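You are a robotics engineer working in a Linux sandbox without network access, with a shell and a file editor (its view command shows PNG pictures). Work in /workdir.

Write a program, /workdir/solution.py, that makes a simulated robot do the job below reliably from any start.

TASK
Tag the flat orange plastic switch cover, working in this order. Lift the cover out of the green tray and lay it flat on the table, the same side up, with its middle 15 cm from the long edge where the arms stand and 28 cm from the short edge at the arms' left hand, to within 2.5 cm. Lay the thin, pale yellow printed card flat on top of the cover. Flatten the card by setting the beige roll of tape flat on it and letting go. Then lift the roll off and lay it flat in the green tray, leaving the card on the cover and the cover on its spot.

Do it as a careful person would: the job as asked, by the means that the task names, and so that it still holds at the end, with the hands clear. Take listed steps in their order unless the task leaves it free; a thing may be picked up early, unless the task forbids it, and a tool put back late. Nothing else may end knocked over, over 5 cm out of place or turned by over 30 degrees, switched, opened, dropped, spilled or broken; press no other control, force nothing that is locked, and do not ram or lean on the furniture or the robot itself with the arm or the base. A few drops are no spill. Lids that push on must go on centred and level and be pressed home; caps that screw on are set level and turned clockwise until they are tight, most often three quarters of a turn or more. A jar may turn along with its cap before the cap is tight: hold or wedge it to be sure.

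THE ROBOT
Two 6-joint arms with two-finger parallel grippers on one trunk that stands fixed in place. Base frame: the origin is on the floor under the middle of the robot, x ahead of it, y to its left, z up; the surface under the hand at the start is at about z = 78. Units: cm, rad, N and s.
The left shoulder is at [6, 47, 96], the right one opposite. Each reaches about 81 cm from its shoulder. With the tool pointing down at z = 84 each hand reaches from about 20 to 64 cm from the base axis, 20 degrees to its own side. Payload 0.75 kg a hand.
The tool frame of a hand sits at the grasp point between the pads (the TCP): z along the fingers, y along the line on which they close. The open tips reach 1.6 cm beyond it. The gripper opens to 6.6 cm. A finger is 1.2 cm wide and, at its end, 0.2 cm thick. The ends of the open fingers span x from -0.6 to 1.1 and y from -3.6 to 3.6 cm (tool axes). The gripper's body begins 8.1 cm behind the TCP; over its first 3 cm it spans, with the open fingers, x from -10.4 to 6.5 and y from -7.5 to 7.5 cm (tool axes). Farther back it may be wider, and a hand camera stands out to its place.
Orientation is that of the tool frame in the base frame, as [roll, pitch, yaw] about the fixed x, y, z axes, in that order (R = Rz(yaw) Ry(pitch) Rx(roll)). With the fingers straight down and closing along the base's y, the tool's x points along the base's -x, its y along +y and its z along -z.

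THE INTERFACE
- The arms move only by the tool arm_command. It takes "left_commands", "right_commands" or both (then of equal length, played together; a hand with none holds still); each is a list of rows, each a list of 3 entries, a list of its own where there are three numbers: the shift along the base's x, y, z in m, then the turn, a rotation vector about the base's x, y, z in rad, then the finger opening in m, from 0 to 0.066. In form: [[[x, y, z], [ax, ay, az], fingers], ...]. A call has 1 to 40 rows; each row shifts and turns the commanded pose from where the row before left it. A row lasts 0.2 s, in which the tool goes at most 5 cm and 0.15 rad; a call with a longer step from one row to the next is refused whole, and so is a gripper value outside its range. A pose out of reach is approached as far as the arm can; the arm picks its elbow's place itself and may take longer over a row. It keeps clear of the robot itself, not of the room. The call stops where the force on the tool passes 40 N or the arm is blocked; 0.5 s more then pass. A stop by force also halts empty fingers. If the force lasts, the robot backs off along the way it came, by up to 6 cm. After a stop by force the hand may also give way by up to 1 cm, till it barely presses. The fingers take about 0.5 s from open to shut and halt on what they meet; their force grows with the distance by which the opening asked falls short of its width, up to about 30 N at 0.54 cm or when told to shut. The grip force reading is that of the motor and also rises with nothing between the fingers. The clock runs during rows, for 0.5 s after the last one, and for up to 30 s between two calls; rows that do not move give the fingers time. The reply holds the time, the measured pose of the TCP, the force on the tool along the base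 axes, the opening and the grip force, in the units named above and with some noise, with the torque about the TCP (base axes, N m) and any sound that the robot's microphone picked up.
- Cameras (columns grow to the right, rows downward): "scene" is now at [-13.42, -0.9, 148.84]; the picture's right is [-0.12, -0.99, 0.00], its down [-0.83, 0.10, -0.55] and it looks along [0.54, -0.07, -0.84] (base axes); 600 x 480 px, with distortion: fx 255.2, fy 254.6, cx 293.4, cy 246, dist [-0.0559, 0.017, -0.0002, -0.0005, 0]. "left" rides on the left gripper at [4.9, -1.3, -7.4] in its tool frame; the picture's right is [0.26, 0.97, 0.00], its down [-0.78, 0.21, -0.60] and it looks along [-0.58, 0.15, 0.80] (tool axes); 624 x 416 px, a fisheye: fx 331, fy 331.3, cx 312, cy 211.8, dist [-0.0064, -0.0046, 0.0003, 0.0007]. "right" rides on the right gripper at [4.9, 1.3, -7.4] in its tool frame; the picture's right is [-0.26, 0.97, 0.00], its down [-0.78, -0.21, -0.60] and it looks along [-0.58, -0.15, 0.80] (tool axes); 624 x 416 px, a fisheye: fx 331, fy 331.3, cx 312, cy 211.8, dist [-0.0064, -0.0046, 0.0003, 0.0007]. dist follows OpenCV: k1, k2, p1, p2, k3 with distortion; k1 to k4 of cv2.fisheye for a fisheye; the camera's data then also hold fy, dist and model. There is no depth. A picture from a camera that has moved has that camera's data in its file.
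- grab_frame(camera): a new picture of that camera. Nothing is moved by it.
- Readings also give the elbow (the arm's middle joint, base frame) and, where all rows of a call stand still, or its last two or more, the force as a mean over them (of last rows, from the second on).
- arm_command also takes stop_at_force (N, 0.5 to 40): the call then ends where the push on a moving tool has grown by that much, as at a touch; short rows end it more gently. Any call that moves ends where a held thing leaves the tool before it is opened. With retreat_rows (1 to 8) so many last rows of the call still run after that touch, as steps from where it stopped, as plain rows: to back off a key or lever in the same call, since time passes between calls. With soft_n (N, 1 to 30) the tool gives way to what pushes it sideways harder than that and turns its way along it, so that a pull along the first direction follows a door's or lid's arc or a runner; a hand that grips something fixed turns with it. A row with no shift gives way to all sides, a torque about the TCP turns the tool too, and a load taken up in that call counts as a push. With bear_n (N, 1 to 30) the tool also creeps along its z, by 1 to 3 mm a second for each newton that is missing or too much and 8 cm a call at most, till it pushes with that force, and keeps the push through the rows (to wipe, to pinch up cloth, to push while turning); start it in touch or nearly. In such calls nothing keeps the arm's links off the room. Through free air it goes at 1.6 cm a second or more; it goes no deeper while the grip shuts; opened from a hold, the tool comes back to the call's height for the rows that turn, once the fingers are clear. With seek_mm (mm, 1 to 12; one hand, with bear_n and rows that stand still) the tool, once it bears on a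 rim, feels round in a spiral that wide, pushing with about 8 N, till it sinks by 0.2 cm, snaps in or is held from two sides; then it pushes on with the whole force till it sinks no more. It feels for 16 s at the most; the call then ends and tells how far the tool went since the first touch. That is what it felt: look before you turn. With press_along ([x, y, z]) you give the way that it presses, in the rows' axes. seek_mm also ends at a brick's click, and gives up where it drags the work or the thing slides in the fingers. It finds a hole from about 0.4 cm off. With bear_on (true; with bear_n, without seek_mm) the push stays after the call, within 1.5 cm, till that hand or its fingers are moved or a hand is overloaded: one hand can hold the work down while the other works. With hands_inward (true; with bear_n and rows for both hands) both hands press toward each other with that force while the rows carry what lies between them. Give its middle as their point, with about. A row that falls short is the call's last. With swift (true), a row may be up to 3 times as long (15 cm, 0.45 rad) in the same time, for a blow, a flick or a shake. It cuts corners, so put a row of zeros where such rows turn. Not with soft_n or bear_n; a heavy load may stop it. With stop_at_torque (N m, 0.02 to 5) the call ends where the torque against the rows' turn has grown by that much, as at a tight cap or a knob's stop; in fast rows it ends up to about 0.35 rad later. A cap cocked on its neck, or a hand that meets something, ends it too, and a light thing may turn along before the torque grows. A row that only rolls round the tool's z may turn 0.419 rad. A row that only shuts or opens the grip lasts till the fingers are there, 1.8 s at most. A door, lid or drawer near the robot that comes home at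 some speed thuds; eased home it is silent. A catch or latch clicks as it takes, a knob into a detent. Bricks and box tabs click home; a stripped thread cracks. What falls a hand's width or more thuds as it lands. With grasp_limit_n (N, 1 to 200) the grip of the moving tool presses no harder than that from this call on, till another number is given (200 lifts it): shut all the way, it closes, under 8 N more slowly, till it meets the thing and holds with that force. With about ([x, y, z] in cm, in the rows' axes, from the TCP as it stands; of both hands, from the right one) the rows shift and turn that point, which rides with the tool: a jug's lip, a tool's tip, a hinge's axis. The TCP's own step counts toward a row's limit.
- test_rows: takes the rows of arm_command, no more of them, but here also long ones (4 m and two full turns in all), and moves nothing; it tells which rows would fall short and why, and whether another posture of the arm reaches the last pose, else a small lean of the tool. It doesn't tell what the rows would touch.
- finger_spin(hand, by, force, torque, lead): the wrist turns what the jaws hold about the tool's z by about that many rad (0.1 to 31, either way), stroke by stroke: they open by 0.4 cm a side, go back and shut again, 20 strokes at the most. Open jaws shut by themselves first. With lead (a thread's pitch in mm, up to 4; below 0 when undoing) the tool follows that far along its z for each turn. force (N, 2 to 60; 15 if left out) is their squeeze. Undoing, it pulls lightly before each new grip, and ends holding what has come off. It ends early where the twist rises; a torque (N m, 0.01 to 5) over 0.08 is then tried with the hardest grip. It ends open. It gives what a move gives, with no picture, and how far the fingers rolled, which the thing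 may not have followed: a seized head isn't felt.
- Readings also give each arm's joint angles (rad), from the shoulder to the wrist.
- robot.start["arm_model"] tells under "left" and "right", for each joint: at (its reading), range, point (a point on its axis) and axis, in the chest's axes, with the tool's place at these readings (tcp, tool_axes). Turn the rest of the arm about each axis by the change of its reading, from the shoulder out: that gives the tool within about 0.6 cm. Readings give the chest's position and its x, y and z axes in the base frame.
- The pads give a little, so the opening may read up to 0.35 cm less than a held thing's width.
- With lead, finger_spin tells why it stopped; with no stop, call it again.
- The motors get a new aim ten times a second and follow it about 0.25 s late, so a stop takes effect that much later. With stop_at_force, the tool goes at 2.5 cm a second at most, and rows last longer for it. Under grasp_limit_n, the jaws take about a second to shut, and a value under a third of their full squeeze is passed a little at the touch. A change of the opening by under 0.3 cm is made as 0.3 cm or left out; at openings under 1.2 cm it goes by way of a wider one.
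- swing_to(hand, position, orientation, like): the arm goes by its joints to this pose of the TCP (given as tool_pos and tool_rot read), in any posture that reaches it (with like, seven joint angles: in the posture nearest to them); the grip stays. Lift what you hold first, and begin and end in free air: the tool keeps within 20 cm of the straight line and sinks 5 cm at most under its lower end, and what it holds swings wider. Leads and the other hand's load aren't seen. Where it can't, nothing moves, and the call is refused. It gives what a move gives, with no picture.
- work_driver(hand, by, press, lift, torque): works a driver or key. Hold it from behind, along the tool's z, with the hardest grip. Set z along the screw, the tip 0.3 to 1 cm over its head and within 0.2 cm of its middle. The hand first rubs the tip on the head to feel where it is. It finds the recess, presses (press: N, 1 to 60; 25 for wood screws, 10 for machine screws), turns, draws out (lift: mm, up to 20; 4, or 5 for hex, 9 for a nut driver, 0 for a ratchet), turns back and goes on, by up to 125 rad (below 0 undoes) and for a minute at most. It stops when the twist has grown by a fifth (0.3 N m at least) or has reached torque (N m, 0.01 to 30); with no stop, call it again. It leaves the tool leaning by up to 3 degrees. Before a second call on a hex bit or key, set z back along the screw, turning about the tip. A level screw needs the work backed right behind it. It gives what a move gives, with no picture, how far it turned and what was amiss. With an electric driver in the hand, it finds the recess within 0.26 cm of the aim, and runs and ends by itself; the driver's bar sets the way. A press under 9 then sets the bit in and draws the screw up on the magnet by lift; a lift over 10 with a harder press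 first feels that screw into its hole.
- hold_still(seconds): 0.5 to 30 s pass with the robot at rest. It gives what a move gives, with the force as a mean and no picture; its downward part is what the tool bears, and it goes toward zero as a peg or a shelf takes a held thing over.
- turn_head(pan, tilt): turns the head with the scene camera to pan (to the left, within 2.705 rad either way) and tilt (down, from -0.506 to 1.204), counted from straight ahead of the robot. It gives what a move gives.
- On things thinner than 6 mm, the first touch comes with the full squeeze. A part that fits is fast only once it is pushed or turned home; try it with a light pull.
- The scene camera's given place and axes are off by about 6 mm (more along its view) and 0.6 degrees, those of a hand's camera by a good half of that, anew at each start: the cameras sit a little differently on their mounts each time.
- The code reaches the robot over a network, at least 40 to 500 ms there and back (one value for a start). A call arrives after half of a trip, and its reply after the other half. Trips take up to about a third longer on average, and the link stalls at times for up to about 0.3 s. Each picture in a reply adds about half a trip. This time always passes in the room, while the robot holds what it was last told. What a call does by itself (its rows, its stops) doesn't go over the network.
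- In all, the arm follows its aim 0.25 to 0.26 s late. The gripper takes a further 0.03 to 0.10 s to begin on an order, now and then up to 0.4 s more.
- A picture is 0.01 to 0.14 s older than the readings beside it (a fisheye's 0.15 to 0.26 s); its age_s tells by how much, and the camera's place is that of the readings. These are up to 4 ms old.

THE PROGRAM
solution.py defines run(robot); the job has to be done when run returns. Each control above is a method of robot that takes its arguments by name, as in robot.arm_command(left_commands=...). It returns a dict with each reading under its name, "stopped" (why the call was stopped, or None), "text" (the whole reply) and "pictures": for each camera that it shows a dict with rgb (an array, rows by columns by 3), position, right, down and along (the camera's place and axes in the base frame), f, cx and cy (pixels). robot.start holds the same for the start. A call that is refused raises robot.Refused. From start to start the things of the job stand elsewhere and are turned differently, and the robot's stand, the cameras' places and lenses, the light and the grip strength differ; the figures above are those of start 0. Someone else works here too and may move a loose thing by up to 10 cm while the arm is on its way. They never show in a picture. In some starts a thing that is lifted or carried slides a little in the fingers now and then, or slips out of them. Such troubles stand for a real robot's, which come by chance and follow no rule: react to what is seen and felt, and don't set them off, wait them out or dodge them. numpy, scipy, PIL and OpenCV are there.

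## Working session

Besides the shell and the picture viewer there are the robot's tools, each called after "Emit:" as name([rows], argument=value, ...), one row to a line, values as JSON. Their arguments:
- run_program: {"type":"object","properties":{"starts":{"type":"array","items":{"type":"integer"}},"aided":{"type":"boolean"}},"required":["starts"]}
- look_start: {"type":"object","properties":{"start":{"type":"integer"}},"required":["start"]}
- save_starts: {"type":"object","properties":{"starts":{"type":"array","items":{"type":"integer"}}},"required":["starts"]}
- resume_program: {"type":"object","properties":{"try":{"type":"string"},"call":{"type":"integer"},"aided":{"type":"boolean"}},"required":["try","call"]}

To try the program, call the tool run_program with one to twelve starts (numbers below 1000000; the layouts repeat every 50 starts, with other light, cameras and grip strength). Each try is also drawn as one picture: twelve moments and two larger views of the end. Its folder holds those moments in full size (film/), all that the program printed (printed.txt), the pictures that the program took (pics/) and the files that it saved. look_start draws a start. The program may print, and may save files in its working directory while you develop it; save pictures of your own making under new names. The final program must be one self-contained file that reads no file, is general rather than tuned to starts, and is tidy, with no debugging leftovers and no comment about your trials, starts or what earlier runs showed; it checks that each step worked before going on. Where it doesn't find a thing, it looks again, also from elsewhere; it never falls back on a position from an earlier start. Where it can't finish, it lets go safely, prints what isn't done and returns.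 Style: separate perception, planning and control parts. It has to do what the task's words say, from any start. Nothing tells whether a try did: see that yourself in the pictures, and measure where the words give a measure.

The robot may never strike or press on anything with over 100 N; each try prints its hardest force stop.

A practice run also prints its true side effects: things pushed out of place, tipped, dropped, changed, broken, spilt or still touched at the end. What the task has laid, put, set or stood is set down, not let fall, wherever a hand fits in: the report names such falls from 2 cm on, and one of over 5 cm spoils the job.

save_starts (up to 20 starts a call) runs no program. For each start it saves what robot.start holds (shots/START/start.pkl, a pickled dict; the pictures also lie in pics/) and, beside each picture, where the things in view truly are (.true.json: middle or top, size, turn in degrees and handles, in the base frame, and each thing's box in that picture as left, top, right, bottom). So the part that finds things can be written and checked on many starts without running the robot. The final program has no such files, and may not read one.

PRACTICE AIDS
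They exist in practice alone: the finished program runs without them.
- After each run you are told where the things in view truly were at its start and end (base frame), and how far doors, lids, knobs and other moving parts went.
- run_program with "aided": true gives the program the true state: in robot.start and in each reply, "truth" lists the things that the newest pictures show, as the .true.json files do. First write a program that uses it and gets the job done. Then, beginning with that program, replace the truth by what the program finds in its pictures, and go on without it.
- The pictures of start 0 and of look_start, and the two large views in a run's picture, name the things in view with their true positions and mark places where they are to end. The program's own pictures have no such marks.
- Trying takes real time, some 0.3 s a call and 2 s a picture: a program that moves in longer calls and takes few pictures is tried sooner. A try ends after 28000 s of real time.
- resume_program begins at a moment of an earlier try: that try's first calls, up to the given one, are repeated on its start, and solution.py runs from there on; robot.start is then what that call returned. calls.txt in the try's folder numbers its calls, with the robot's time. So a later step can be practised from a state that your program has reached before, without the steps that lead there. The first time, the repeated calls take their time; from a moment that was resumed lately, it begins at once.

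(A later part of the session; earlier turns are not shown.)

```bash
cd /workdir; cat src/10_view.py
```

```text
# ======================================================================================================
# Perception
# ======================================================================================================

class View:
    """One picture together with its camera."""

    def __init__(self, picture, offset=0.0):
        self.rgb = np.asarray(picture["rgb"], np.float32)
        self.rows, self.columns = self.rgb.shape[:2]
        axes = np.array([picture["right"], picture["down"], picture["along"]], float).T
        self.camera = Pose(np.asarray(picture["position"], float) + offset, turn(turn_vector(axes)))
        self.focal = float(picture["f"])
        self.matrix = np.array([[self.focal, 0, picture["cx"]],
                                [0, picture.get("fy", self.focal), picture["cy"]], [0, 0, 1]], float)
        self.dist = np.asarray(picture["dist"], float)
        self.fisheye = picture.get("model") == "fisheye"
        smooth = cv2.GaussianBlur(self.rgb, (0, 0), 0.8)
        self.logs = np.log(smooth + 8.0)
        brightest, dimmest = smooth.max(axis=2), smooth.min(axis=2)
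        black = (brightest < 0.3 * np.percentile(brightest, 90)) & (brightest - dimmest < 0.25 * brightest + 3)
        self.hidden = cv2.morphologyEx(black.astype(np.uint8), cv2.MORPH_OPEN, np.ones((5, 5), np.uint8)) > 0

    def project(self, points):
        local = self.camera.local(points)
        sideways = np.hypot(local[..., 0], local[..., 1]) + 1e-9
        angle = np.minimum(np.arctan2(sideways, local[..., 2]), 1.4 if self.fisheye else 1.1)
        if self.fisheye:
            radius = angle * np.polyval([*self.dist[3::-1], 1.0], angle ** 2)
        else:
            radius = np.tan(angle) * np.polyval([*self.dist[[4, 1, 0]], 1.0], np.tan(angle) ** 2)
        return local[..., :2] * (radius / sideways)[..., None] * np.diag(self.matrix)[:2] + self.matrix[:2, 2]

    def rays(self, pixels):
        undistort = cv2.fisheye.undistortPoints if self.fisheye else cv2.undistortPoints
        flat = undistort(np.array(pixels, float).reshape(-1, 1, 2), self.matrix, self.dist)[:, 0]
        return unit(np.c_[flat, np.ones(len(flat))]) @ self.camera.axes.T

    def on_plane(self, pixels, plane):
        """Where the pixels' rays meet the x-y plane of a pose, in that pose's frame."""
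        origin, rays = plane.local(self.camera.position), self.rays(pixels) @ plane.axes
        reach = -origin[2] / np.where(rays[:, 2] * origin[2] < -1e-3, rays[:, 2], -1e-3 * np.sign(origin[2]))
        return origin + reach[:, None] * rays

    def inside(self, pixels, margin=0.0):
        return np.all((pixels >= margin) & (pixels <= np.array([self.columns, self.rows]) - 1 - margin), axis=-1)

    def hide(self, region, margin=0):
        self.hidden |= cv2.dilate(region.astype(np.uint8), np.ones((2 * margin + 1,) * 2, np.uint8)) > 0

    def shows(self, pixels):
        """Which pixels (a two-dimensional array) are well inside the picture and well away from what's hidden."""
        hidden = cv2.dilate(self.hidden.astype(np.uint8), np.ones((9, 9), np.uint8))
        return self.inside(pixels, 5.0) & (self.sample(hidden, pixels) < 0.5)

    @staticmethod
    def sample(image, pixels):
        """Interpolated values of an image at a two-dimensional array of pixels."""
        pixels = np.asarray(pixels, np.float32)
        return cv2.remap(image.astype(np.float32), pixels[..., 0], pixels[..., 1], cv2.INTER_LINEAR,
                         borderMode=cv2.BORDER_REPLICATE)


def colour_masks(view, shape, focus):
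    """Several ways to cut a thing out of a picture by its colour. The thing is looked for in focus (a pixel mask)."""
    red, green, blue = np.moveaxis(view.logs, 2, 0)
    warm = red - blue
    if shape is COVER:
        return [~view.hidden & (red - green > level) for level in (0.5, 0.3)]
    if shape is TRAY:
        return [green - np.maximum(red, blue) > 0.2]
    plain = ~view.hidden & (np.abs(red - green) < 0.25) & (np.abs(warm - 0.2) < 0.45)
    usual = float(np.median(warm[plain])) if plain.any() else 0.2
    if shape is ROLL:
        beige = ~view.hidden & (red - green > -0.12) & (red - green < 0.4 * warm + 0.15)
        return [beige & (warm > usual + level) for level in (0.3, 0.42, 0.2)]

    possible = ~view.hidden & (warm < (0.9 if view.fisheye else usual + 0.38))

    def highest(values, drops):
        size = 5 if view.fisheye else 3
        values = possible * cv2.morphologyEx(values, cv2.MORPH_CLOSE, np.ones((size, size), np.uint8))
        top = np.sort(np.r_[np.zeros(900), values[focus]])[-900 if view.fisheye else -60]
        return [values > top - drop for drop in drops]

    pale = highest(green + 0.5 * np.clip(warm, 0.0, 0.4), (0.06, 0.12, 0.2, 0.3, 0.42))
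    if not view.fisheye:
        return pale
    glaring = possible & (view.rgb[..., 1] > 250)
    yellow = [mask | glaring for mask in highest(green - blue, (0.06, 0.1, 0.15))]     # also in the hand's shadow
    return pale + highest(green + blue, (0.1, 0.2)) + yellow


def edge_shift(view, pixels, normals):
    """How far along its normal each pixel is from where the colour is halfway between both sides."""
    half = 3.0 if view.fisheye else 2.0
    steps = np.linspace(-half, half, 13)
    colours = view.sample(view.rgb, pixels[:, None] + steps[:, None] * normals[:, None])
    change = colours[:, :1] - colours[:, -1:]
    share = ((colours - colours[:, -1:]) * change).sum(axis=2) / ((change ** 2).sum(axis=2) + 1e-6)
    share = np.clip(share, 0.0, 1.0)
    return (share[:, 1:] + share[:, :-1]).mean(axis=1) * half - half


def outward(pixels, stride):
    """Outward normals of a closed chain of pixels."""
    along = np.roll(pixels, -stride, axis=0) - np.roll(pixels, stride, axis=0)
    sense = np.sign(cv2.contourArea(pixels.astype(np.float32), oriented=True))
    return sense * unit(np.c_[along[:, 1], -along[:, 0]])


def border(view, contour):
    """Sub-pixel points of a contour, without those at the picture's edge or next to the robot."""
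    pixels = contour[:, 0].astype(float)
    normals = outward(pixels, 3)
    pixels += 0.5 * normals
    beyond = pixels[:, None] + np.array([1.0, 2.5, 4.0])[:, None] * normals[:, None]
    keep = view.inside(pixels, 4.0) & (view.sample(view.hidden, beyond).max(axis=1) < 0.5)
    return (pixels + np.clip(edge_shift(view, pixels, normals), -1.2, 2.0)[:, None] * normals)[keep]


def cone(view, points):
    """The directions, in order, that outline a convex set of points as the camera sees it."""
    rays = unit(points - view.camera.position)
    middle = unit(rays.mean(axis=0))
    across = unit(np.cross(middle, view.camera.axes[:, 1]))
    flat = np.c_[rays @ across, rays @ np.cross(middle, across)] / (1.0 + rays @ middle)[:, None]
    depth = np.maximum(rays @ middle, 0.05)
    order = cv2.convexHull((flat * ((1.0 + depth) / depth)[:, None] * 1000).astype(np.float32), returnPoints=False)
    return rays[order[:, 0]]


def cone_gap(view, points, rays):
    """By how many pixels the rays pass outside (+) or inside (-) the outline of a convex set of points."""
    outline = cone(view, points)
    return view.focal * (rays @ unit(np.cross(np.roll(outline, -1, axis=0), outline)).T).max(axis=1)


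def outline_pixels(view, points, count=120):
    """Evenly spaced pixels on the outline of a convex set of points."""
    outline = cone(view, points)
    outline = np.vstack([outline, outline[:1]])
    run = np.r_[0.0, np.cumsum(np.linalg.norm(np.diff(outline, axis=0), axis=1))]
    stations = np.linspace(0.0, run[-1], count, endpoint=False)
    return view.project(view.camera.position + np.column_stack([np.interp(stations, run, c) for c in outline.T]))


def finger_corners(opening, side, back=-2.0):
    """Corners of one wedge-shaped finger (side is +1 or -1) in the tool frame, from its tip to z = back."""
    share = (TIP - back) / 3.6
    tip = [[x, side * opening / 2, TIP] for x in FINGER_X]
    root = [[x + share * dx, side * (opening / 2 + share * dy), back]
            for x, dx in zip(FINGER_X, (-1.22, 0.58)) for dy in (0.32, 2.07)]
    return np.array(tip + root)


def silhouette(view, points):
    """The pixels that a convex set of points covers."""
    outline = np.round(outline_pixels(view, points)).astype(np.int32)
    return cv2.fillPoly(np.zeros(view.hidden.shape, np.uint8), [outline], 1) > 0


def hide_fingers(view, tool, opening):
    for side in (-1, 1):
        view.hide(silhouette(view, tool.place(finger_corners(opening, side, back=-4.5))))


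def camera_offset(view, tool, opening):
    """How far a hand's camera sits from its given place (tool axes), judged by the open fingertips; or None."""
    fingers = [tool.place(finger_corners(opening, side)) for side in (-1, 1)]
    value = view.logs.max(axis=2)

    def tip_outlines(offset):
        for corners in fingers:
            corners = corners - tool.axes @ offset
            pixels = outline_pixels(view, corners, 160)
            near = np.linalg.norm(pixels - view.project(corners[:2].mean(axis=0)), axis=1) < 55
            yield corners, pixels[near], outward(pixels, 1)[near]

    def contrast(pixels, normals, depth):
        return np.clip(view.sample(value, pixels + depth * normals) - view.sample(value, pixels - depth * normals),
                       -0.5, 0.5)

    shifts = np.array(list(product(np.arange(-44.0, 45.0, 2.0), repeat=2)))
    edges = []
    for _, pixels, normals in tip_outlines(np.zeros(3)):
        scores = sum(contrast(pixels + shifts[:, None], normals, depth).mean(axis=1) for depth in (2.5, 5.0))
        edges.append(pixels + shifts[np.argmax(scores)])
    offset = np.zeros(3)
    for _ in range(4):
        rays = [view.rays(edge) for edge in edges]
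        offset = least_squares(lambda o: np.concatenate([cone_gap(view, corners - tool.axes @ o, r)
                                                         for corners, r in zip(fingers, rays)] + [o / 0.3]),
                               offset, loss="soft_l1", x_scale=0.1).x
        outlines = list(tip_outlines(offset))
        edges = [p + edge_shift(view, p, n)[:, None] * n for _, p, n in outlines]
    agreed = [np.mean((np.abs(edge_shift(view, p, n)) < 1.0) & (contrast(p[None], n, 2.5)[0] > 0.2))
              for _, p, n in outlines]
    return offset if min(agreed) > 0.7 else None


@dataclass
class Sighting:
    """A thing's fitted pose, the share of its outline in view, how much of that matched, and how odd the pose is."""
    pose: Pose
    visible: float
    matched: float
    oddness: float

    @property
    def merit(self):
        return self.visible * self.matched ** 3 - 0.02 * self.oddness ** 2


@dataclass
class Expectation:
    """Where a thing should show, and by how much it may be off: sideways, in height, and in tilt about a pivot."""
    pose: Pose
    sideways: float
    height: float = 0.01
    tilt: float = 0.001
    pivot: np.ndarray = None


def fit_pose(view, outlines, start, expected):
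    """The pose near start whose outlines (points, pixels) pass through their pixels, and its oddness in deviations."""
    outlines = [(points, view.rays(pixels[::1 + len(pixels) // 150])) for points, pixels in outlines if len(pixels)]
    pivot = start.position if expected.pivot is None else expected.pivot
    spread = np.array([10.0, 10.0, expected.height, expected.tilt, expected.tilt, 1.0])

    def pose_of(change):
        lean = turn(start.axes @ [change[3], change[4], 0.0])
        return Pose(pivot + lean @ (start.position + start.axes @ change[:3] - pivot),
                    lean @ start.axes @ about_z(change[5]))

    def errors(change, softness):
        gaps = np.concatenate([cone_gap(view, pose_of(change).place(points), rays) for points, rays in outlines])
        return np.r_[np.sign(gaps) * softness * np.sqrt(np.log1p((gaps / softness) ** 2)), change / spread]

    change = np.zeros(6)
    for softness in (6.0, 2.0, 0.7):
        change = least_squares(errors, change, args=(softness,), x_scale=[1, 1, 1, 0.1, 0.1, 0.1],
                               max_nfev=15, ftol=1e-4).x
    return pose_of(change), float(np.linalg.norm((change / spread)[2:5]))


def agreement(view, outlines, pose):
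    """The share of a pose's outlines that is in view, and the share of that which lies on their pixels."""
    visible, matched = [], []
    for points, pixels in outlines:
        predicted = outline_pixels(view, pose.place(points))
        visible.append(view.shows(predicted[None])[0])
        nearest = np.linalg.norm(predicted[:, None] - pixels[None], axis=2).min(axis=1, initial=np.inf)
        matched.append(nearest[visible[-1]] < (2.5 if view.fisheye else 1.3))
    return float(np.mean(visible)), float(np.concatenate(matched).mean()) if np.any(visible) else 0.0


def bore_pixels(view, rim, reach):
    """Where the roll's bright top meets its bore, searched for so many pixels around the points of a rim."""
    pixels = outline_pixels(view, rim, 200)
    lines = pixels[:, None] + np.arange(-reach, reach, 0.5)[:, None] * outward(pixels, 2)[:, None]
    rises = gaussian_filter1d(view.sample(view.logs[..., 0], lines), 2.0, axis=1, order=1) * view.shows(lines)
    return lines[np.arange(len(lines)), rises.argmax(axis=1)][rises.max(axis=1) > 0.012]


def match(view, shape, pixels, guess, expected):
    """Fits a thing to its border pixels; seen from close by, the rim of the roll's bore is fitted as well."""
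    outlines = [(shape.corners, pixels)]
    pose, oddness = fit_pose(view, outlines, guess, expected)
    if shape is ROLL and view.fisheye:
        rim = ROLL.hollow.rim(ROLL.height)
        for reach in (25.0, 8.0):
            outlines[1:] = [(rim, bore_pixels(view, pose.place(rim), reach))]
            pose, oddness = fit_pose(view, outlines, guess, expected)
    return Sighting(pose, *agreement(view, outlines, pose), oddness)


def first_guesses(view, shape, contour, expected):
    """Rough poses from a blob's footprint; none if the blob has the wrong size."""
    plane = expected @ Pose.flat(0, 0, shape.height / 2)
    flat = view.on_plane(cv2.convexHull(contour)[:, 0], plane)[:, :2].astype(np.float32)
    middle, sides, degrees = cv2.minAreaRect(flat)
    if not (0.25 * shape.length * shape.width < sides[0] * sides[1] and max(sides) < 1.6 * shape.length + shape.height):
        return []
    yaws = [wrap(np.radians(degrees + 90 * k), np.pi) for k in (0, 1) if sides[k] > 0.75 * sides[1 - k]]
    return [expected @ Pose.flat(*middle, 0.0, yaw) for yaw in ([0.0] if shape.round else yaws)]


def find(view, shape, expected):
    """Looks for a thing around its expected pose; gives the best sighting or None."""
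    drops = np.arange(0.0, 2.5 * expected.height, 1.4) if expected.sideways < 20.0 else []
    focus = silhouette(view, expected.pose.place(shape.corners)) if view.fisheye else ~view.hidden
    best = None
    for mask in colour_masks(view, shape, focus):
        mask = cv2.morphologyEx(mask.astype(np.uint8), cv2.MORPH_OPEN, np.ones((3, 3), np.uint8))
        contours = [c for c in cv2.findContours(mask, cv2.RETR_EXTERNAL, cv2.CHAIN_APPROX_NONE)[0] if len(c) > 20]
        guesses = [guess for contour in contours for guess in first_guesses(view, shape, contour, expected.pose)
                   if np.linalg.norm(guess.position - expected.pose.position) < expected.sideways + shape.width / 2]
        for guess in guesses + [expected.pose.raised(-drop) for drop in drops]:
            borders = [border(view, contour) for contour in contours
                       if cone_gap(view, guess.place(shape.corners), view.rays(contour[::5])).min() < 2.0]
            pixels = np.vstack(borders + [np.zeros((0, 2))])
            if len(pixels) < 20:
                continue
            sighting = match(view, shape, pixels, guess, expected)
            near = np.hypot(*expected.pose.local(sighting.pose.position)[:2]) < expected.sideways
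            if near and sighting.oddness < 4.0 and (best is None or sighting.merit > best.merit):
                best = sighting
        if best is not None and best.matched > 0.95 and best.oddness < 2.0:
            break
    enough = 0.6 if shape is ROLL and view.fisheye else 0.7       # the roll's rim is hard to tell from the card
    return best if best is not None and best.matched > enough and best.visible > 0.3 else None


def find_edge(view, guess, half_length, reach):
    """The first straight change of colour met on the way out along guess's y, as a pose like guess; or None."""
    along, across = np.linspace(-half_length, half_length, 61), np.arange(-reach, reach, 0.1)
    strip = np.stack([*np.meshgrid(along, across, indexing="ij"), np.zeros((len(along), len(across)))], axis=-1)
    angles = np.radians(np.arange(-2.0, 2.1, 0.25))
    blur = 2.5
    strengths = []
    for angle in angles:
        pixels = view.project((guess @ Pose.flat(0, 0, 0, angle)).place(strip))
        seen = ~maximum_filter1d(~view.inside(pixels, 2.0) | (view.sample(view.hidden, pixels) > 0), 15, axis=1)
        slopes = gaussian_filter1d(view.sample(view.logs, pixels), blur, axis=1, order=1)
        changes = np.sort(np.where(seen, np.linalg.norm(slopes, axis=2) * blur * np.sqrt(2 * np.pi), np.inf), axis=0)
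        count = seen.sum(axis=0)
        strengths.append(np.where(count >= 40, changes[count // 4, np.arange(len(across))], 0.0))
    strengths = np.array(strengths)
    threshold = max(0.06, 0.4 * strengths.max())
    if strengths.max() <= threshold:
        return None
    onset = np.argmax(strengths.max(axis=0) > threshold)
    best = np.argmax(strengths[:, onset:onset + 25].max(axis=1))
    peak = np.argmax((strengths[best] > threshold) & (strengths[best] == maximum_filter1d(strengths[best], 5)))
    peak = min(peak, np.argmax(strengths[best] > 0.7 * threshold) + 7)
    return guess @ Pose.flat(0, 0, 0, angles[best]) @ Pose.flat(0.0, across[peak], 0.0)


def find_corner(view):
    """The table's near left corner in a picture from the head, or None."""
    near = find_edge(view, Pose.flat(36.0, -12.0, TABLE_Z, np.pi / 2), 32.0, 11.0)
    left = near and find_edge(view, Pose.flat(near.position[0] + 28.0, 32.0, TABLE_Z), 26.0, 22.0)
    if not left:
        return None
    back = near.local(left.position)[1] / (near.axes[:, 1] @ left.axes[:, 0])
    return Pose.flat(*left.place([-back, EDGE_ROUNDING, 0.0]), (left.yaw + near.yaw - np.pi / 2) / 2)


def find_anywhere(view, shape, corner, lids):
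    """A thing's pose as if it lay on the table, level or else leaning; None if it's not there or under lids (a mask)."""
    middle = corner @ Pose.flat(25.0, -35.0, 0.0)
    level = find(view, shape, Expectation(middle, 50.0))
    if level is not None:
        covered = shape is COVER and np.any(lids & silhouette(view, level.pose.place(shape.corners)))
        level = level if level.visible > (0.8 if covered else 0.4) else None
    if shape is not TRAY and (level is None or level.matched < 0.85):
        leaning = find(view, shape, Expectation(middle.raised(1.0), 50.0, 0.5, 0.3))
        if leaning and leaning.visible > 0.65 and leaning.matched > max(0.85, level.matched + 0.15 if level else 0.0):
            return leaning.pose if leaning.pose.tilt > LEANING_TILT else leaning.pose.levelled()
    return level and level.pose.levelled()


def find_covered(view, earlier, card, tray):
    """The pose of a mostly hidden cover: near an earlier one, filling the orange and showing nowhere else."""
    near = silhouette(view, earlier.place(box_points((-15.0, 15.0), (-13.0, 13.0), (0.0, 0.0))))
    orange = near & colour_masks(view, COVER, near)[0]
    bare = np.argwhere(near & ~orange & ~view.hidden)[::2]
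    rays = view.rays(np.vstack([np.argwhere(orange), bare])[:, ::-1])
    sides = np.r_[np.ones(orange.sum()), -np.ones(len(bare))]
    slack = np.where(sides > 0, 0.0, 1.0)       # the cover's shaded foot doesn't look orange
    before = np.r_[earlier.position[:2], earlier.yaw]
    walled = 10.0 * (TRAY.side_distance(tray.local(earlier.position)) < 0.0)

    def errors(guess):
        corners = Pose.flat(*guess[:2], earlier.position[2], guess[2]).place(COVER.corners)
        return np.r_[np.maximum(sides * cone_gap(view, corners, rays) - slack, 0.0), (guess - before) / [1.0, 1.0, 0.2],
                     walled * np.maximum(TRAY.hollow.side_distance(tray.local(corners)), 0.0)]

    fits = [least_squares(errors, start, loss="soft_l1", x_scale=[1, 1, 0.2], max_nfev=30)
            for start in (before, [*card.position[:2], earlier.yaw - 0.5], [*card.position[:2], earlier.yaw + 0.5])]
    best = min(fits, key=lambda fit: fit.cost)
    return Pose.flat(*best.x[:2], earlier.position[2], best.x[2]) if best.cost < 100.0 else None


def onto_support(view, scene, shape, pose):
    """Slides a level pose along the line of sight until the thing lies on what's under it."""
    ray = view.camera.position - pose.place([0.0, 0.0, shape.height / 2])
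    _, height = scene.support(shape, pose.position + ray / ray[2] * (TABLE_Z + 1.0 - pose.position[2]))
    return pose if pose.tilt > LEANING_TILT else pose.shifted(ray / ray[2] * (height - pose.position[2]))


def hide_room(view, corner, tray=None):
    """Hides all but the table's left part; once the tray is known, that part ends just beyond it."""
    front, end = (-1.5, -85.0) if tray is None else (0.5, corner.local(tray.position)[1] - 13.0)
    view.hide(~silhouette(view, corner.place(box_points((front, TABLE.length), (end, 9.0), (0.0, 8.0)))))


def hide_walls(view, tray):
    """Hides the green outside the tray's opening, since a thing in the tray may go on behind it."""
    opening = silhouette(view, tray.place(TRAY.hollow.rim(TRAY.height) * [0.97, 0.96, 1.0]))
    view.hide(colour_masks(view, TRAY, opening)[0] & ~opening & silhouette(view, tray.place(1.1 * TRAY.corners)))


def read_scene(picture, earlier):
    """The scene in a picture from the head, or None. An earlier scene helps with what's covered up."""
    view = View(picture)
    corner = find_corner(view)
    if corner is None:
        return None
    hide_room(view, corner)
    seen, lids = {}, np.zeros_like(view.hidden)
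    for shape in (TRAY, ROLL, CARD, COVER):
        pose = find_anywhere(view, shape, corner, lids)
        if earlier is not None:
            before = corner @ earlier.corner.inverse() @ earlier.poses[shape]
            if shape is CARD and flat_distance(before.position, seen[ROLL].position) < 9.0:
                pose = pose if pose and flat_distance(pose.position, before.position) < 12.0 else before
            elif shape is COVER and pose is None:
                pose = find_covered(view, before, seen[CARD], seen[TRAY])
        if pose is None:
            return None
        if shape is TRAY:
            hide_room(view, corner, pose)
            hide_walls(view, pose)
        else:
            lids |= silhouette(view, pose.place(shape.corners))
            view.hide(lids)
        seen[shape] = pose
    scene = Scene(corner, {})
    for shape in (TRAY, COVER, CARD, ROLL):
        scene.poses[shape] = onto_support(view, scene, shape, seen[shape])
    return scene


def overlap(view, shape, pose):
    """How well the blobs of a thing's colour coincide with where a pose puts it, from 0 to 1."""
    region = silhouette(view, pose.place(shape.corners)) & ~view.hidden
    shares = []
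    for mask in colour_masks(view, shape, region):
        labels = cv2.connectedComponents((mask & ~view.hidden).astype(np.uint8))[1]
        blobs = np.isin(labels, labels[region & mask])
        shares.append(np.sum(blobs & region) / (np.sum(blobs | region) + 1.0))
    return max(shares)


def shows_card(view, pose):
    """Whether the part of the picture where a card in this pose would be is mostly pale yellow."""
    red, green, blue = np.moveaxis(view.logs, 2, 0)
    region = silhouette(view, pose.place(CARD.corners))
    near = cv2.dilate(region.astype(np.uint8), np.ones((31, 31), np.uint8)) > 0
    around = (cv2.dilate(near.astype(np.uint8), np.ones((61, 61), np.uint8)) > 0) & ~near & ~view.hidden
    pale = (green > np.percentile(green[around], 60) + 0.1) & (green - blue > 0.15) & (np.abs(red - green) < 0.2)
    return np.sum(pale & near & ~view.hidden) > 0.25 * np.sum(region & ~view.hidden)


@dataclass
class Bias:
    """How a hand truly lies compared with its readings: leaning about the TCP, and a little higher."""
    lean: np.ndarray
    rise: float

    def true(self, reading):
        return Pose(reading.position + self.rise * UP, self.lean @ reading.axes)

    def reading(self, pose):
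        return Pose(pose.position - self.rise * UP, self.lean.T @ pose.axes)

    def apparent(self, reading, pose):
        """Where the camera of a hand with this reading shows what truly has the given pose."""
        return reading @ self.true(reading).inverse() @ pose


@dataclass
class Doubt:
    """How far a thing may show from where it's expected: sideways, in height and in tilt."""
    sideways: float
    height: float
    tilt: float


FIRST_LOOK = Doubt(3.5, 0.5, 0.08)
FIRST_LOOK_WRIST_UP = Doubt(7.0, 1.0, 0.08)
SECOND_LOOK_WRIST_UP = Doubt(2.5, 0.5, 0.04)
LATER_LOOK = Doubt(1.2, 0.2, 0.02)
IN_HAND = Doubt(4.0, 1.2, 0.15)
FROM_HEAD = Doubt(12.0, 0.01, 0.001)


def inspect(view, shape, expected, doubt, pivot=None, visible=0.0):
    """A thing's pose, turned as little from the expected one as its looks allow; None unless enough is visible."""
    sighting = find(view, shape, Expectation(expected, doubt.sideways, doubt.height, doubt.tilt, pivot))
    if sighting is None or sighting.visible < visible:
        return None
    turned = (expected.inverse() @ sighting.pose).yaw
    return sighting.pose @ Pose.flat(0, 0, 0, (0.0 if shape.round else wrap(turned, np.pi)) - turned)


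def locate_level(view, reading, bias, shape, doubt, pose):
    """Sees a thing that lies level at a known height, from a hand. Gives its pose and the hand's bias, or None.

    What looks a little tilted or too high is put down to the hand, and so is a small turn at a first look.
    """
    seen = inspect(view, shape, bias.apparent(reading, pose), doubt, reading.position)
    if seen is None or seen.tilt > LEANING_TILT:
        return None
    lean = Pose(reading.position, bias.lean @ seen.axes).levelling() @ bias.lean
    turned = 0.0 if shape.round else wrap(Pose(reading.position, lean @ seen.axes).yaw - pose.yaw)
    if doubt is not LATER_LOOK and abs(turned) < 0.17:
        lean, turned = about_z(-turned) @ lean, 0.0
    x, y, z = reading.position + lean @ (seen.position - reading.position)
    if abs(turned) > 0.5:
        return None
    return Pose.flat(x, y, pose.position[2], pose.yaw + turned), Bias(lean, pose.position[2] - z)


def locate_leaning(view, reading, bias, shape, doubt, pose, floor):
    """Sees a thing that leans with its lowest point on a floor. Gives its pose and the hand's bias, or None."""
    seen = inspect(view, shape, bias.apparent(reading, pose), Doubt(doubt.sideways + 1.0, 1.5, 0.35))
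    if seen is None or seen.tilt < LEANING_TILT / 2:
        return None
    seen = bias.true(reading) @ reading.inverse() @ seen
    sink = np.clip(seen.place(shape.corners)[:, 2].min() - floor, -1.5, 1.5)
    return seen.raised(-sink), Bias(bias.lean, bias.rise - sink)
```

```bash
cd /workdir; cat src/25_plan.py src/27_card.py
```

```text
HAND_PARTS = (box_points((-2.5, 2.5), (-7.5, 7.5), (-9.5, -7.5)),       # the fingers' rail
              box_points((-10.8, -6.0), (-2.3, 2.3), (-13.5, -9.8)),    # the bracket
              box_points((3.5, 6.5), (-2.6, 2.6), (-9.5, -7.0)),        # the camera
              box_points((-2.6, 2.6), (-2.6, 2.6), (-22.0, -11.0)))     # the motor and the wrist
HAND_BODY = np.vstack(HAND_PARTS)
WRIST_DOWN, WRIST_UP = 1, -1
CARD_OVERLAP = 1.7              # how far the fingers reach onto the card
CARD_INSIDE = 1.3               # how far the card's middle stays inside the table's edge, at the least
CARD_RELEASE = 1.8              # how high over the cover the card's near edge is when the fingers open
RUN_UP = 1.2                    # how far from the card's edge a nudge begins
CARD_OVERHANG = 3.9             # how far the card should stand out over that edge
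CAMERA_X = 4.9                  # a hand's camera sees what lies below this along the tool's x


def hand_points(opening):
    """Points on the hand (tool frame), and the gap that each needs, which grows away from the fingertips."""
    fingers = [finger_corners(opening, side, back)[2:] for side in (-1, 1) for back in (0.4, -0.8, -2.0, -4.0)]
    tips = [finger_corners(opening, side)[:2] for side in (-1, 1)]
    points = np.vstack(tips + fingers + [HAND_BODY])
    return points, 0.1 + 0.08 * np.minimum(np.hypot(points[:, 0], points[:, 2] - TIP), 15.0)


class Surroundings:
    """What a hand and its load have to keep clear of. Things that aren't being worked on get a wider berth."""

    def __init__(self, scene, without=(), close=()):
        self.things = [(shape, pose, 0.0 if shape in close or shape is TRAY else 0.7)
                       for shape, pose in scene.poses.items() if shape not in without]
        self.things += [(CLUTTER, scene.clutter, 0.0)] if TRAY in scene.poses else []
        self.table = scene.table

    def from_things(self, points):
        gaps = [shape.distance(pose.local(points)) - berth for shape, pose, berth in self.things]
        return np.min(gaps + [np.full(len(points), 99.0)], axis=0)

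    def from_all(self, points):
        return np.minimum(self.from_things(points), TABLE.distance(self.table.local(points)))


@dataclass
class Choice:
    """One way to do something, with its cost."""
    cost: float
    pose: Pose = None
    then: object = None


def cheapest(choices):
    return min(choices, key=lambda choice: choice.cost, default=Choice(np.inf))


class ArmPlanner:
    """Judges tool poses and finds paths for one arm. All poses are true ones; the bias turns them into readings."""

    def __init__(self, start, side):
        self.side = side
        self.model = Kinematics(start, side)
        self.bias = Bias(np.eye(3), 0.0)
        self.shunned = []       # tool axes with which a step has just failed
        self.hands = {}

    def posture(self, pose, wrist=WRIST_DOWN):
        return self.model.posture(self.bias.reading(pose), wrist)

    def gaps(self, pose, opening, around):
        if opening not in self.hands:
            self.hands[opening] = hand_points(opening)
        points, needed = self.hands[opening]
        return around.from_all(pose.place(points)) - needed

    def cost(self, pose, opening, around, wrist=WRIST_DOWN):
        """How awkward a tool pose is; infinite where it's out of reach or the hand would touch something."""
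        joints = self.posture(pose, wrist)
        if joints is None or self.model.room(joints) < 0.0:
            return np.inf
        gaps = self.gaps(pose, opening, around)
        if gaps.min() < 0.0:
            return np.inf
        return (5.0 * np.exp(-self.model.room(joints) / 0.06) + 3.0 * np.exp(-gaps[12:].min() / 0.6)
                + 2.0 * np.exp(-gaps[-len(HAND_BODY):].min() / 1.2) + 0.1 * abs(joints[5]) + 0.1 * abs(joints[3])
                + sum(1.0 for axes in self.shunned if np.trace(axes.T @ pose.axes) > 1.0 + 2.0 * np.cos(0.25)))

    def working_cost(self, pose, opening, around):
        """The cost of a pose at which a thing is lifted or set down, which also takes room above it."""
        above = self.posture(pose.raised(6.0))
        if above is None or self.model.room(above) < 0.0:
            return np.inf
        return self.cost(pose, opening, around) + 3.0 * np.exp(-self.model.room(above) / 0.04)

    def swing(self, start, goal, opening, around):
        """A path of joint angles between two postures, arched as far as needed to keep the hand clear."""
        shares = np.linspace(0.0, 1.0, 21)[:, None]
        best, best_gap = None, -np.inf
        for arch in (0.0, 0.08, 0.16, 0.25, 0.35, 0.5):
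            path = start + shares * (goal - start)
            path[:, 1] -= arch * np.minimum(1.0, 5.0 * np.minimum(shares, 1.0 - shares))[:, 0]
            gaps = [self.gaps(self.bias.true(self.model.forward(joints)), opening, around).min() for joints in path]
            gap = min(gaps[1:-1]) - min(gaps[0] - 0.3, gaps[-1] - 0.3, 3.0)
            if gap > best_gap:
                best, best_gap = path, gap
            if gap >= 0.0:
                break
        return best

    def carry(self, start, goal, load, around, clearance, wrist=WRIST_DOWN):
        """Tool poses from above start to above goal that keep the hand and its load (points) low but clear; or None."""
        count = 2 + int(max(flat_distance(start.position, goal.position) / 2.0,
                            np.linalg.norm(turn_vector(goal.axes @ start.axes.T)) / 0.1))
        poses = [start.toward(goal, share) for share in np.linspace(0.0, 1.0, count)]
        levels = np.arange(goal.position[2], TABLE_Z + 26.0, 0.5)

        def clear(pose, gap):
            return around.from_all(pose.place(load)).min() > gap and self.gaps(pose, 3.0, around).min() > 0.5 * gap

        for gap in (clearance, 0.5 * clearance):
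            heights = [next((z for z in levels if clear(at_height(pose, z), gap)), levels[-1]) for pose in poses]
            path = [at_height(pose, z) for pose, z in zip(poses, maximum_filter1d(heights, 3))]
            postures = [self.posture(pose, wrist) for pose in path]
            if all(joints is not None for joints in postures) and np.abs(np.diff(postures, axis=0)).max() < 0.7:
                return path
        return None

    def descent(self, pose, load, around):
        """How far the hand can sink until it or its load (points) is about to touch something."""
        for depth in np.arange(0.0, 30.0, 0.5):
            lower = pose.raised(-depth - 0.5)
            if around.from_all(lower.place(load)).min() < 0.8 or self.gaps(lower, 3.0, around).min() < 0.2:
                return depth
        return 0.0


def grips(shape):
    """Ways to hold the cover (across its width) or the roll (by its wall): cost and tool pose in the thing's frame."""
    for tilt, roll in product(np.radians([0, 10, 20, 28, 35, 42]), (0.0, np.pi)):
        axes, cost = tool_axes(0.0, tilt, roll), 6.0 * tilt ** 3
        if shape is COVER:
            yield Choice(cost, at_finger([0.0, 0.0, 1.15], axes, back=0.7))
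        else:
            for side, shallower in product((-1, 1), (0.0, 0.9) if tilt > 0.4 else (0.0,)):
                wall = side * (ROLL.width + ROLL.hollow.width) / 4
                yield Choice(cost + 2.0 * shallower, at_finger([0.0, wall, ROLL.height - 2.0 + shallower], axes, TIP))


def grip_opening(shape):
    return FULL_OPENING if shape is COVER else 4.4


def same_poses(shape, pose):
    """The poses in which a thing looks as it does in the given one."""
    return [pose @ Pose.flat(0, 0, 0, yaw) for yaw in np.arange(0.0, 2 * np.pi, np.pi / (12 if shape.round else 1))]


def pick_choices(planner, scene, shape, grip):
    around = Surroundings(scene, without=[COVER] if shape is COVER else [CARD], close=[shape, COVER])
    opening = grip_opening(shape)
    for pose in same_poses(shape, scene.poses[shape]):
        tool = pose @ grip
        if planner.posture(viewpoint(tool.axes, scene.top(shape))) is not None:
            yield Choice(planner.working_cost(tool, opening, around), pose)


def place_choices(planner, scene, shape, grip, position, yaw=None):
    """The poses in which a thing held by a grip can be set down at a position; a given yaw is preferred."""
    support = scene.support(shape, position)[0]
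    around = Surroundings(scene, without=[shape, CARD] if support is COVER else [shape], close=[support])
    for turned, along in product(np.arange(0.0, 2 * np.pi, np.pi / 12), (0.0, 2.5) if support is TRAY else (0.0,)):
        pose = Pose.flat(*position + along * scene.poses[TRAY].axes[:, 0], turned)
        gap = around.from_things(pose.place(shape.skeleton) + 0.3 * UP).min() if support is TABLE else 9.0
        if gap > 0.3:
            yield Choice(planner.working_cost(pose @ grip, grip_opening(shape), around) + 3.0 * np.exp(-gap)
                         + 0.6 * along + (0.0 if yaw is None else 1.5 * np.sin(turned - yaw) ** 2), pose)


@dataclass
class Leg:
    """One arm takes a thing by a grip and sets it down at a position."""
    side: str
    grip: Pose
    pick: Pose
    place: Pose


def plan_leg(planner, scene, shape, position, yaw=None):
    """The cheapest way for one arm to bring a thing to a position."""
    best = Choice(np.inf)
    for grip in sorted(grips(shape), key=lambda choice: choice.cost):
        if grip.cost >= best.cost:
            break
        picks = [c for c in pick_choices(planner, scene, shape, grip.pose) if c.cost < np.inf]
        places = picks and [c for c in place_choices(planner, scene, shape, grip.pose, position, yaw) if c.cost < np.inf]
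        for pick, place in product(picks, places):
            turned = wrap(place.pose.yaw - pick.pose.yaw)
            cost = grip.cost + pick.cost + place.cost + 0.3 * abs(turned)
            if cost < best.cost and abs(turned) < 2.0:
                wrists = [planner.posture(choice.pose @ grip.pose)[3:] for choice in (pick, place)]
                if np.abs(wrists[1] - wrists[0]).max() < 2.8:
                    best = Choice(cost, then=Leg(planner.side, grip.pose, pick.pose, place.pose))
    return best


def landing(planner, around, shape, held, leg, position):
    """The tool pose that sets a held thing down at a position, as level as the arm can."""
    place = Pose(position, leg.place.axes)
    for share in (0.0, 0.5, 1.0):
        axes = (place @ held.inverse()).toward(place @ leg.grip, share).axes
        tool = Pose(position - axes @ held.position, axes)
        tool = tool.raised(position[2] - (tool @ held).place(shape.corners)[:, 2].min())
        if planner.cost(tool, grip_opening(shape), around) < np.inf:
            break
    return tool


def plan_transfer(planners, scene, shape, position, yaw=None):
    """The first leg of the cheapest way to bring a thing to a position, if need be by way of the other arm."""
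    best = cheapest(plan_leg(planner, scene, shape, position, yaw) for planner in planners)
    relay_cost = 7.0
    giver, taker = sorted(planners, key=lambda p: flat_distance(p.model.shoulder, scene.poses[shape].position))
    for inward, y in product((8.0, 15.0), (0.0, -5.0, 5.0, -10.0, 10.0)):
        relay = np.array([scene.corner.position[0] + inward, y, TABLE_Z])
        if best.cost < relay_cost + 2.0 or scene.support(shape, relay)[0] is not TABLE:
            continue
        first = plan_leg(giver, scene, shape, relay)
        if first.cost + relay_cost < best.cost:
            later = scene.with_pose(shape, first.then.place)
            cost = first.cost + relay_cost + plan_leg(taker, later, shape, position, yaw).cost
            best = min(best, Choice(cost, then=first.then), key=lambda choice: choice.cost)
    return best.then


def tipped(pose, pivot, azimuth, angle):
    """A pose turned about a level axis through a pivot, so that what pointed toward azimuth dips by an angle."""
    swing = turn(angle * heading(azimuth + np.pi / 2))
    return Pose(pivot + swing @ (pose.position - pivot), swing @ pose.axes)


def azimuth_of(pose):
    """Which way a pose's z axis points, seen from above."""
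    return float(np.arctan2(pose.axes[1, 2], pose.axes[0, 2]))


def card_grips(card, azimuth):
    """Tool poses (in the card's frame) that hold the card by its faces with a level hand pointing toward azimuth."""
    forward = heading(azimuth - card.yaw)
    axes = tool_axes(azimuth - card.yaw, np.pi / 2, -np.pi / 2)
    for aside in np.arange(-5.0, 5.1, 1.0):
        line = aside * axes[:, 0] + np.arange(-8.0, 0.0, 0.05)[:, None] * forward
        on_card = line[CARD.side_distance(line) < 0.0]
        if len(on_card):
            depth = -CARD.side_distance(on_card[0] + CARD_OVERLAP * forward)
            if depth > 0.9:
                yield Choice(0.05 * aside ** 2 + 1.5 * (CARD_OVERLAP - depth), at_finger(on_card[0], axes, CARD_OVERLAP))


def under_card(held, opening):
    """The pose of a hand that has opened this wide with its lower finger where it was in the held pose."""
    return held.shifted(-held.axes[:, 1] * opening / 2)


def near_edge(tool):
    """Where the edge of a held card crosses the fingers."""
    return tool.place([np.mean(FINGER_X), 0.0, TIP - CARD_OVERLAP])


@dataclass
class Pinch:
    """The open hand around the card's overhang, the shut hand with the card's far end on the table, and the grip."""
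    opened: Pose
    shut: Pose
    grip: Pose
    dip: float


def pinch_choices(planner, scene, azimuths, dips=np.radians([8, 14, 20])):
    """For each azimuth, the cheapest way to take the overhanging card by its faces."""
    card = scene.poses[CARD]
    around = Surroundings(scene, without=[CARD])
    for azimuth in azimuths:
        choices = []
        for grip in card_grips(card, azimuth):
            level = card @ grip.pose
            room = scene.corner.local(level.place([[x, 0.0, TIP] for x in FINGER_X]))[:, 1].min()
            length = np.max((card.place(CARD.corners) - near_edge(level)) @ heading(azimuth))
            for dip in dips if room > 0.4 else ():
                dipped = tipped(level, near_edge(level), azimuth, dip)
                opened = under_card(dipped, FULL_OPENING).raised(-1.2)
                shut = opened.raised(max(0.0, length * np.sin(dip) - 2.2))
                cost = (grip.cost + 8.0 * dip ** 2 + 0.1 * length + 2.0 * np.exp(-room / 0.5)
                        + planner.cost(opened, FULL_OPENING, around, WRIST_UP))
                if cost < np.inf:
                    choices.append(Choice(cost, then=Pinch(opened, shut, grip.pose, dip)))
        if choices:
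            yield cheapest(choices)


def card_viewpoint(planner, scene, tool, margin):
    """A level tool pose, moved along the table's edge until the hand's camera sees all of the card with a margin."""
    corners = scene.poses[CARD].place(CARD.corners)
    for step in range(9):
        aside = tool.shifted(-step * scene.corner.axes[:, 0])
        if planner.posture(aside, WRIST_UP) is None:
            return tool.shifted(-max(step - 1, 0) * scene.corner.axes[:, 0])
        if aside.local(corners)[:, 0].max() < CAMERA_X - margin:
            break
    return aside


@dataclass
class Laying:
    """The card's final pose, the grip, and the way down: the card pivots on the cover while the hand's dip grows."""
    card: Pose
    grip: Pose
    azimuth: float
    reach: float        # from the card's near edge to the pivot
    tilt: float         # of the card and the hand when the card first touches
    dip: float          # of the hand when it lets go

    @property
    def touch(self):
        return self.reach * np.sin(self.tilt)

    def tool(self, height, opening=None):
        """The tool pose when the card's near edge is so high over the cover; it levers shut fingers a little apart."""
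        level = self.card @ self.grip
        tilt = np.arcsin(min(height, self.touch) / self.reach)
        dip = np.interp(height, [CARD_RELEASE, self.touch], [self.dip, self.tilt])
        shift = height * UP + self.reach * (1.0 - np.cos(tilt)) * heading(self.azimuth)
        opening = CARD_OVERLAP * np.sin(dip - tilt) if opening is None else opening
        return under_card(tipped(level, near_edge(level), self.azimuth, dip).shifted(shift), opening)

    def viewpoint(self):
        """The tool pose from which the hand's camera sees the whole cover below the held card."""
        axes = self.tool(0.0).axes
        return Pose(self.card.position - axes @ [-0.5, 6.5, 10.5], axes)

    def stations(self):
        """Tool poses along the way, with the fingers' opening at each."""
        lowered = self.tool(0.0, FULL_OPENING)
        return [(self.viewpoint(), 0.0), (self.tool(self.touch), 0.0), (self.tool(CARD_RELEASE), 0.0),
                (lowered, FULL_OPENING), (lowered.shifted(-2.0 * heading(self.azimuth)), FULL_OPENING)]


def pivot_reach(cover, card, edge, azimuth):
    """How far from its near edge a laid card last lies on the cover, and how far it stands out beyond that."""
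    corners = card.place(CARD.corners)
    outlines = (points[:, :2].astype(np.float32) for points in (corners, cover.place(COVER.rim(0.0))))
    shared = cv2.intersectConvexConvex(*outlines)[1][:, 0]
    reach = np.max((shared - edge[:2]) @ heading(azimuth)[:2])
    return reach, np.max((corners - edge) @ heading(azimuth)) - reach


def plan_laying(planner, scene, grip, azimuths=np.radians(np.arange(-150, 61, 7.5))):
    """The cheapest way to lay the held card on the cover: far end first, with the lower finger ending beside it."""
    cover = scene.poses[COVER]
    around = Surroundings(scene, without=[CARD], close=[COVER])
    others = Surroundings(scene, without=[CARD, COVER])
    choices = []
    for azimuth in azimuths:
        centred = Pose.flat(*scene.top(COVER), azimuth - azimuth_of(grip))
        for offset in np.arange(0.0, 2.1, 0.2):
            card = centred.shifted(-offset * heading(azimuth))
            if COVER.side_distance(cover.local((card @ grip).place([[x, 0.0, TIP] for x in FINGER_X]))).min() > 0.3:
                break
        if others.from_things(card.place(CARD.skeleton)).min() < -0.3:
            continue
        reach, beyond = pivot_reach(cover, card, near_edge(card @ grip), azimuth)
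        for tilt, dip in np.radians([(22, 32), (22, 38), (27, 32), (27, 38), (32, 38)]):
            laying = Laying(card, grip, azimuth, reach, tilt, dip)
            if beyond * np.sin(tilt) < COVER.height - 0.4 and laying.touch > CARD_RELEASE + 0.8:
                cost = max(planner.cost(pose, opening, around, WRIST_UP) for pose, opening in laying.stations())
                wedging = 30.0 * max(0.0, tilt - 0.48)      # a steep card can make the cover shoot out from under it
                choices.append(Choice(cost + 5.0 * dip ** 2 + wedging + offset + 0.5 * beyond
                                      + 2.0 * np.sin(card.yaw - cover.yaw) ** 2, then=laying))
    return cheapest(choices)


def plan_pinch(planner, scene, azimuths=np.radians(np.arange(-110, -19, 7.5))):
    """The cheapest way to take the overhanging card, counting what laying it down will then cost."""
    best = Choice(np.inf)
    for pinch in sorted(pinch_choices(planner, scene, azimuths), key=lambda choice: choice.cost):
        cost = pinch.cost + plan_laying(planner, scene, pinch.then.grip).cost
        best = min(best, Choice(cost, then=pinch.then), key=lambda choice: choice.cost)
    return best


def overhang_goal(scene):
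    """The y (in the corner's frame) at which the card's middle should lie to be taken."""
    card = scene.corner.inverse() @ scene.poses[CARD]
    reach = card.place(CARD.corners)[:, 1].max() - card.position[1]
    return min(-CARD_INSIDE, CARD_OVERHANG - reach)


@dataclass
class Stroke:
    """One arm's shut fingertips, with these tool axes, start at a point (from a thing's top) and go by a shift."""
    side: str
    axes: np.ndarray
    point: np.ndarray
    shift: np.ndarray


def finger_choices(planner, point):
    """Tool axes with which to work at a point with the shut fingertips, after a look at it."""
    toward = point - planner.model.shoulder
    for aside, tilt, roll in product((0.0, -0.5, 0.5), np.radians([10, 22, 34, 46]), np.radians([0, -45, -90, 45, 90])):
        axes = tool_axes(np.arctan2(toward[1], toward[0]) + aside, tilt, roll)
        if planner.posture(viewpoint(axes, point)) is not None:
            yield Choice(4.0 * tilt ** 3 + 0.5 * abs(aside), then=axes)


def plan_slide(planners, scene, shape, point, shift):
    """The cheapest way to press on a thing at a point (from the middle of its top) and slide it by a shift."""
    around = Surroundings(scene, without=[shape], close=[COVER, CARD])
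    start = scene.top(shape) + point
    choices = []
    for planner in planners:
        for hand in finger_choices(planner, scene.top(shape)):
            tool = at_finger(start + 0.8 * UP, hand.then)
            cost = max(planner.cost(tool.shifted(share * shift), 0.0, around) for share in (0.0, 0.5, 1.0))
            choices.append(Choice(0.5 * (hand.cost + cost), then=Stroke(planner.side, hand.then, point, shift)))
    return cheapest(choices)


def plan_withdrawal(planners, scene):
    """The stroke that slides the cover out from under a card that leans on it, by a part of it that has no window."""
    card, cover = scene.poses[CARD], scene.poses[COVER]
    around = Surroundings(scene, without=[COVER], close=[CARD])

    def bare(point):
        return min(CARD.side_distance(card.levelled().local(cover.place(point))), 2.0) - 0.4 * np.linalg.norm(point)

    solid = [[0.0, y, 0.0] for y in np.arange(-2.0, 2.1)] + list(box_points((-4.4, 4.4), (2.2, 2.2), (0.0, 0.0)))
    point = cover.axes @ max((side * np.array(point) for point in solid for side in (-1, 1)), key=bare)
    for length, aside in product(np.arange(3.0, 13.0), (0.0, -0.5, 0.5, -1.0, 1.0)):
        shift = length * about_z(aside) @ unit((cover.position - card.position) * [1.0, 1.0, 0.0])
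        moved = cover.shifted(shift).place(COVER.skeleton)
        free = CARD.side_distance(card.levelled().local(moved)).min() > 1.5 and around.from_things(moved).min() > 0.0
        if free and TABLE.side_distance(scene.table.local(moved)).max() < 0.0:
            return plan_slide(planners, scene, COVER, point, shift)
    return Choice(np.inf)


def nudge(planner, scene, axes):
    """The stroke with given tool axes that pushes the card by its edge toward the cover's middle, and its cost."""
    card = scene.poses[CARD]
    missing = (scene.poses[COVER].position - card.position) * [1.0, 1.0, 0.0]
    forward = unit(missing)
    around = Surroundings(scene, without=[CARD], close=[COVER])
    tool = at_finger([*card.position[:2], TABLE_Z + 0.9], axes)
    finger = tool.place(np.vstack([finger_corners(0.0, side, back=0.6) for side in (-1, 1)]))
    back = next(b for b in np.arange(0.0, 12.0, 0.1)
                if CARD.side_distance(card.local(finger - b * forward)).min() > 0.0) + RUN_UP
    costs = [planner.cost(tool.shifted((run - back) * forward), 0.0, around)
             for run in np.arange(0.0, RUN_UP + min(np.linalg.norm(missing), 4.0), 0.25)]
    free = int(np.argmax(np.r_[costs, np.inf] == np.inf))
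    if 0.25 * free < RUN_UP + 0.6:
        return Choice(np.inf)
    cost = costs[0] + 0.25 * (len(costs) - free) + 2.0 * abs(axes[:, 1] @ forward) - 2.0 * axes[:, 2] @ forward
    return Choice(cost, then=Stroke(planner.side, axes, tool.place([np.mean(FINGER_X), 0.0, TIP]) - back * forward
                                    - card.position, 0.25 * (free - 1) * forward))


def plan_nudge(planners, scene):
    choices = []
    for planner in planners:
        for hand in finger_choices(planner, scene.poses[CARD].position):
            stroke = nudge(planner, scene, hand.then)
            choices.append(Choice(hand.cost + stroke.cost, then=stroke.then))
    return cheapest(choices)


def plan_drag(planners, scene):
    """The next straight stroke that slides the card toward a place at the left edge where the left hand can take it."""
    card = scene.poses[CARD]
    start = scene.corner.local(card.position)
    around = Surroundings(scene, without=[CARD])
    present_gap = around.from_things(card.place(CARD.skeleton)).min()
    points = [scene.corner.axes @ [-1.0, -1.5, 0.0], *(CARD.corners * [0.78, 0.64, 0.0] @ card.axes.T)]

    def stroke_to(via):
        """Presses near the card's middle or, if that's out of reach, on a corner that stays over the table."""
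        shift = scene.corner.axes @ (via - start)
        strokes = (plan_slide(planners, scene, CARD, point, shift) for point in points
                   if scene.corner.local(card.position + point + shift)[1] < -2.0)
        return next((stroke for stroke in strokes if stroke.cost < np.inf), Choice(np.inf))

    def passable(a, b):
        shifts = (np.linspace(a, b, 12) - start) @ scene.corner.axes.T
        points = (card.place(CARD.skeleton) + shifts[:, None]).reshape(-1, 3)
        return around.from_things(points).min() > min(0.5, present_gap - 0.1)

    best = Choice(np.inf)
    for x in sorted({start[0], *np.arange(10.0, 40.0, 4.0)}, key=lambda x: abs(x - start[0])):
        goal = np.array([x, overhang_goal(scene), start[2]])
        detours = [start + [dx, dy, 0.0] for dy in (0.0, 5.0, -5.0) for dx in (x - start[0] + np.array([0, 6, -6]))]
        later = scene.with_pose(CARD, card.shifted(scene.corner.axes @ (goal - start)))
        for via in [via for via in [goal] + detours if passable(start, via) and passable(via, goal)][:2]:
            cost = 0.15 * (flat_distance(start, via) + flat_distance(via, goal)) + (0.0 if via is goal else 3.0)
            if flat_distance(start, via) > 0.4 and cost + 7.0 < best.cost:
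                cost += plan_pinch(planners[0], later, np.radians([-90, -75, -60, -45, -30])).cost
                stroke = stroke_to(via) if cost < best.cost else Choice(np.inf)
                best = cheapest([best, Choice(cost + stroke.cost, then=stroke.then)])
    return best


def plan_clearing(planners, scene):
    """A free place for the roll, away from the card, from its way to the left edge and from the cover's spot."""
    others = Surroundings(scene, without=[ROLL])

    def room(position):
        gap = others.from_things(position + ROLL.skeleton + 0.3 * UP).min()
        return min(gap + 6.0, flat_distance(position, scene.spot) - 5.0, flat_distance(position, scene.poses[ROLL].position))

    places = [scene.corner.place([x, y, 0.0]) for x, y in product((7.0, 28.0, 34.0), np.arange(-7.0, -50.0, -7.0))]
    return next((position for position in sorted(places, key=room, reverse=True)[:8]
                 if room(position) > 7.0 and plan_transfer(planners, scene, ROLL, position) is not None), None)
```

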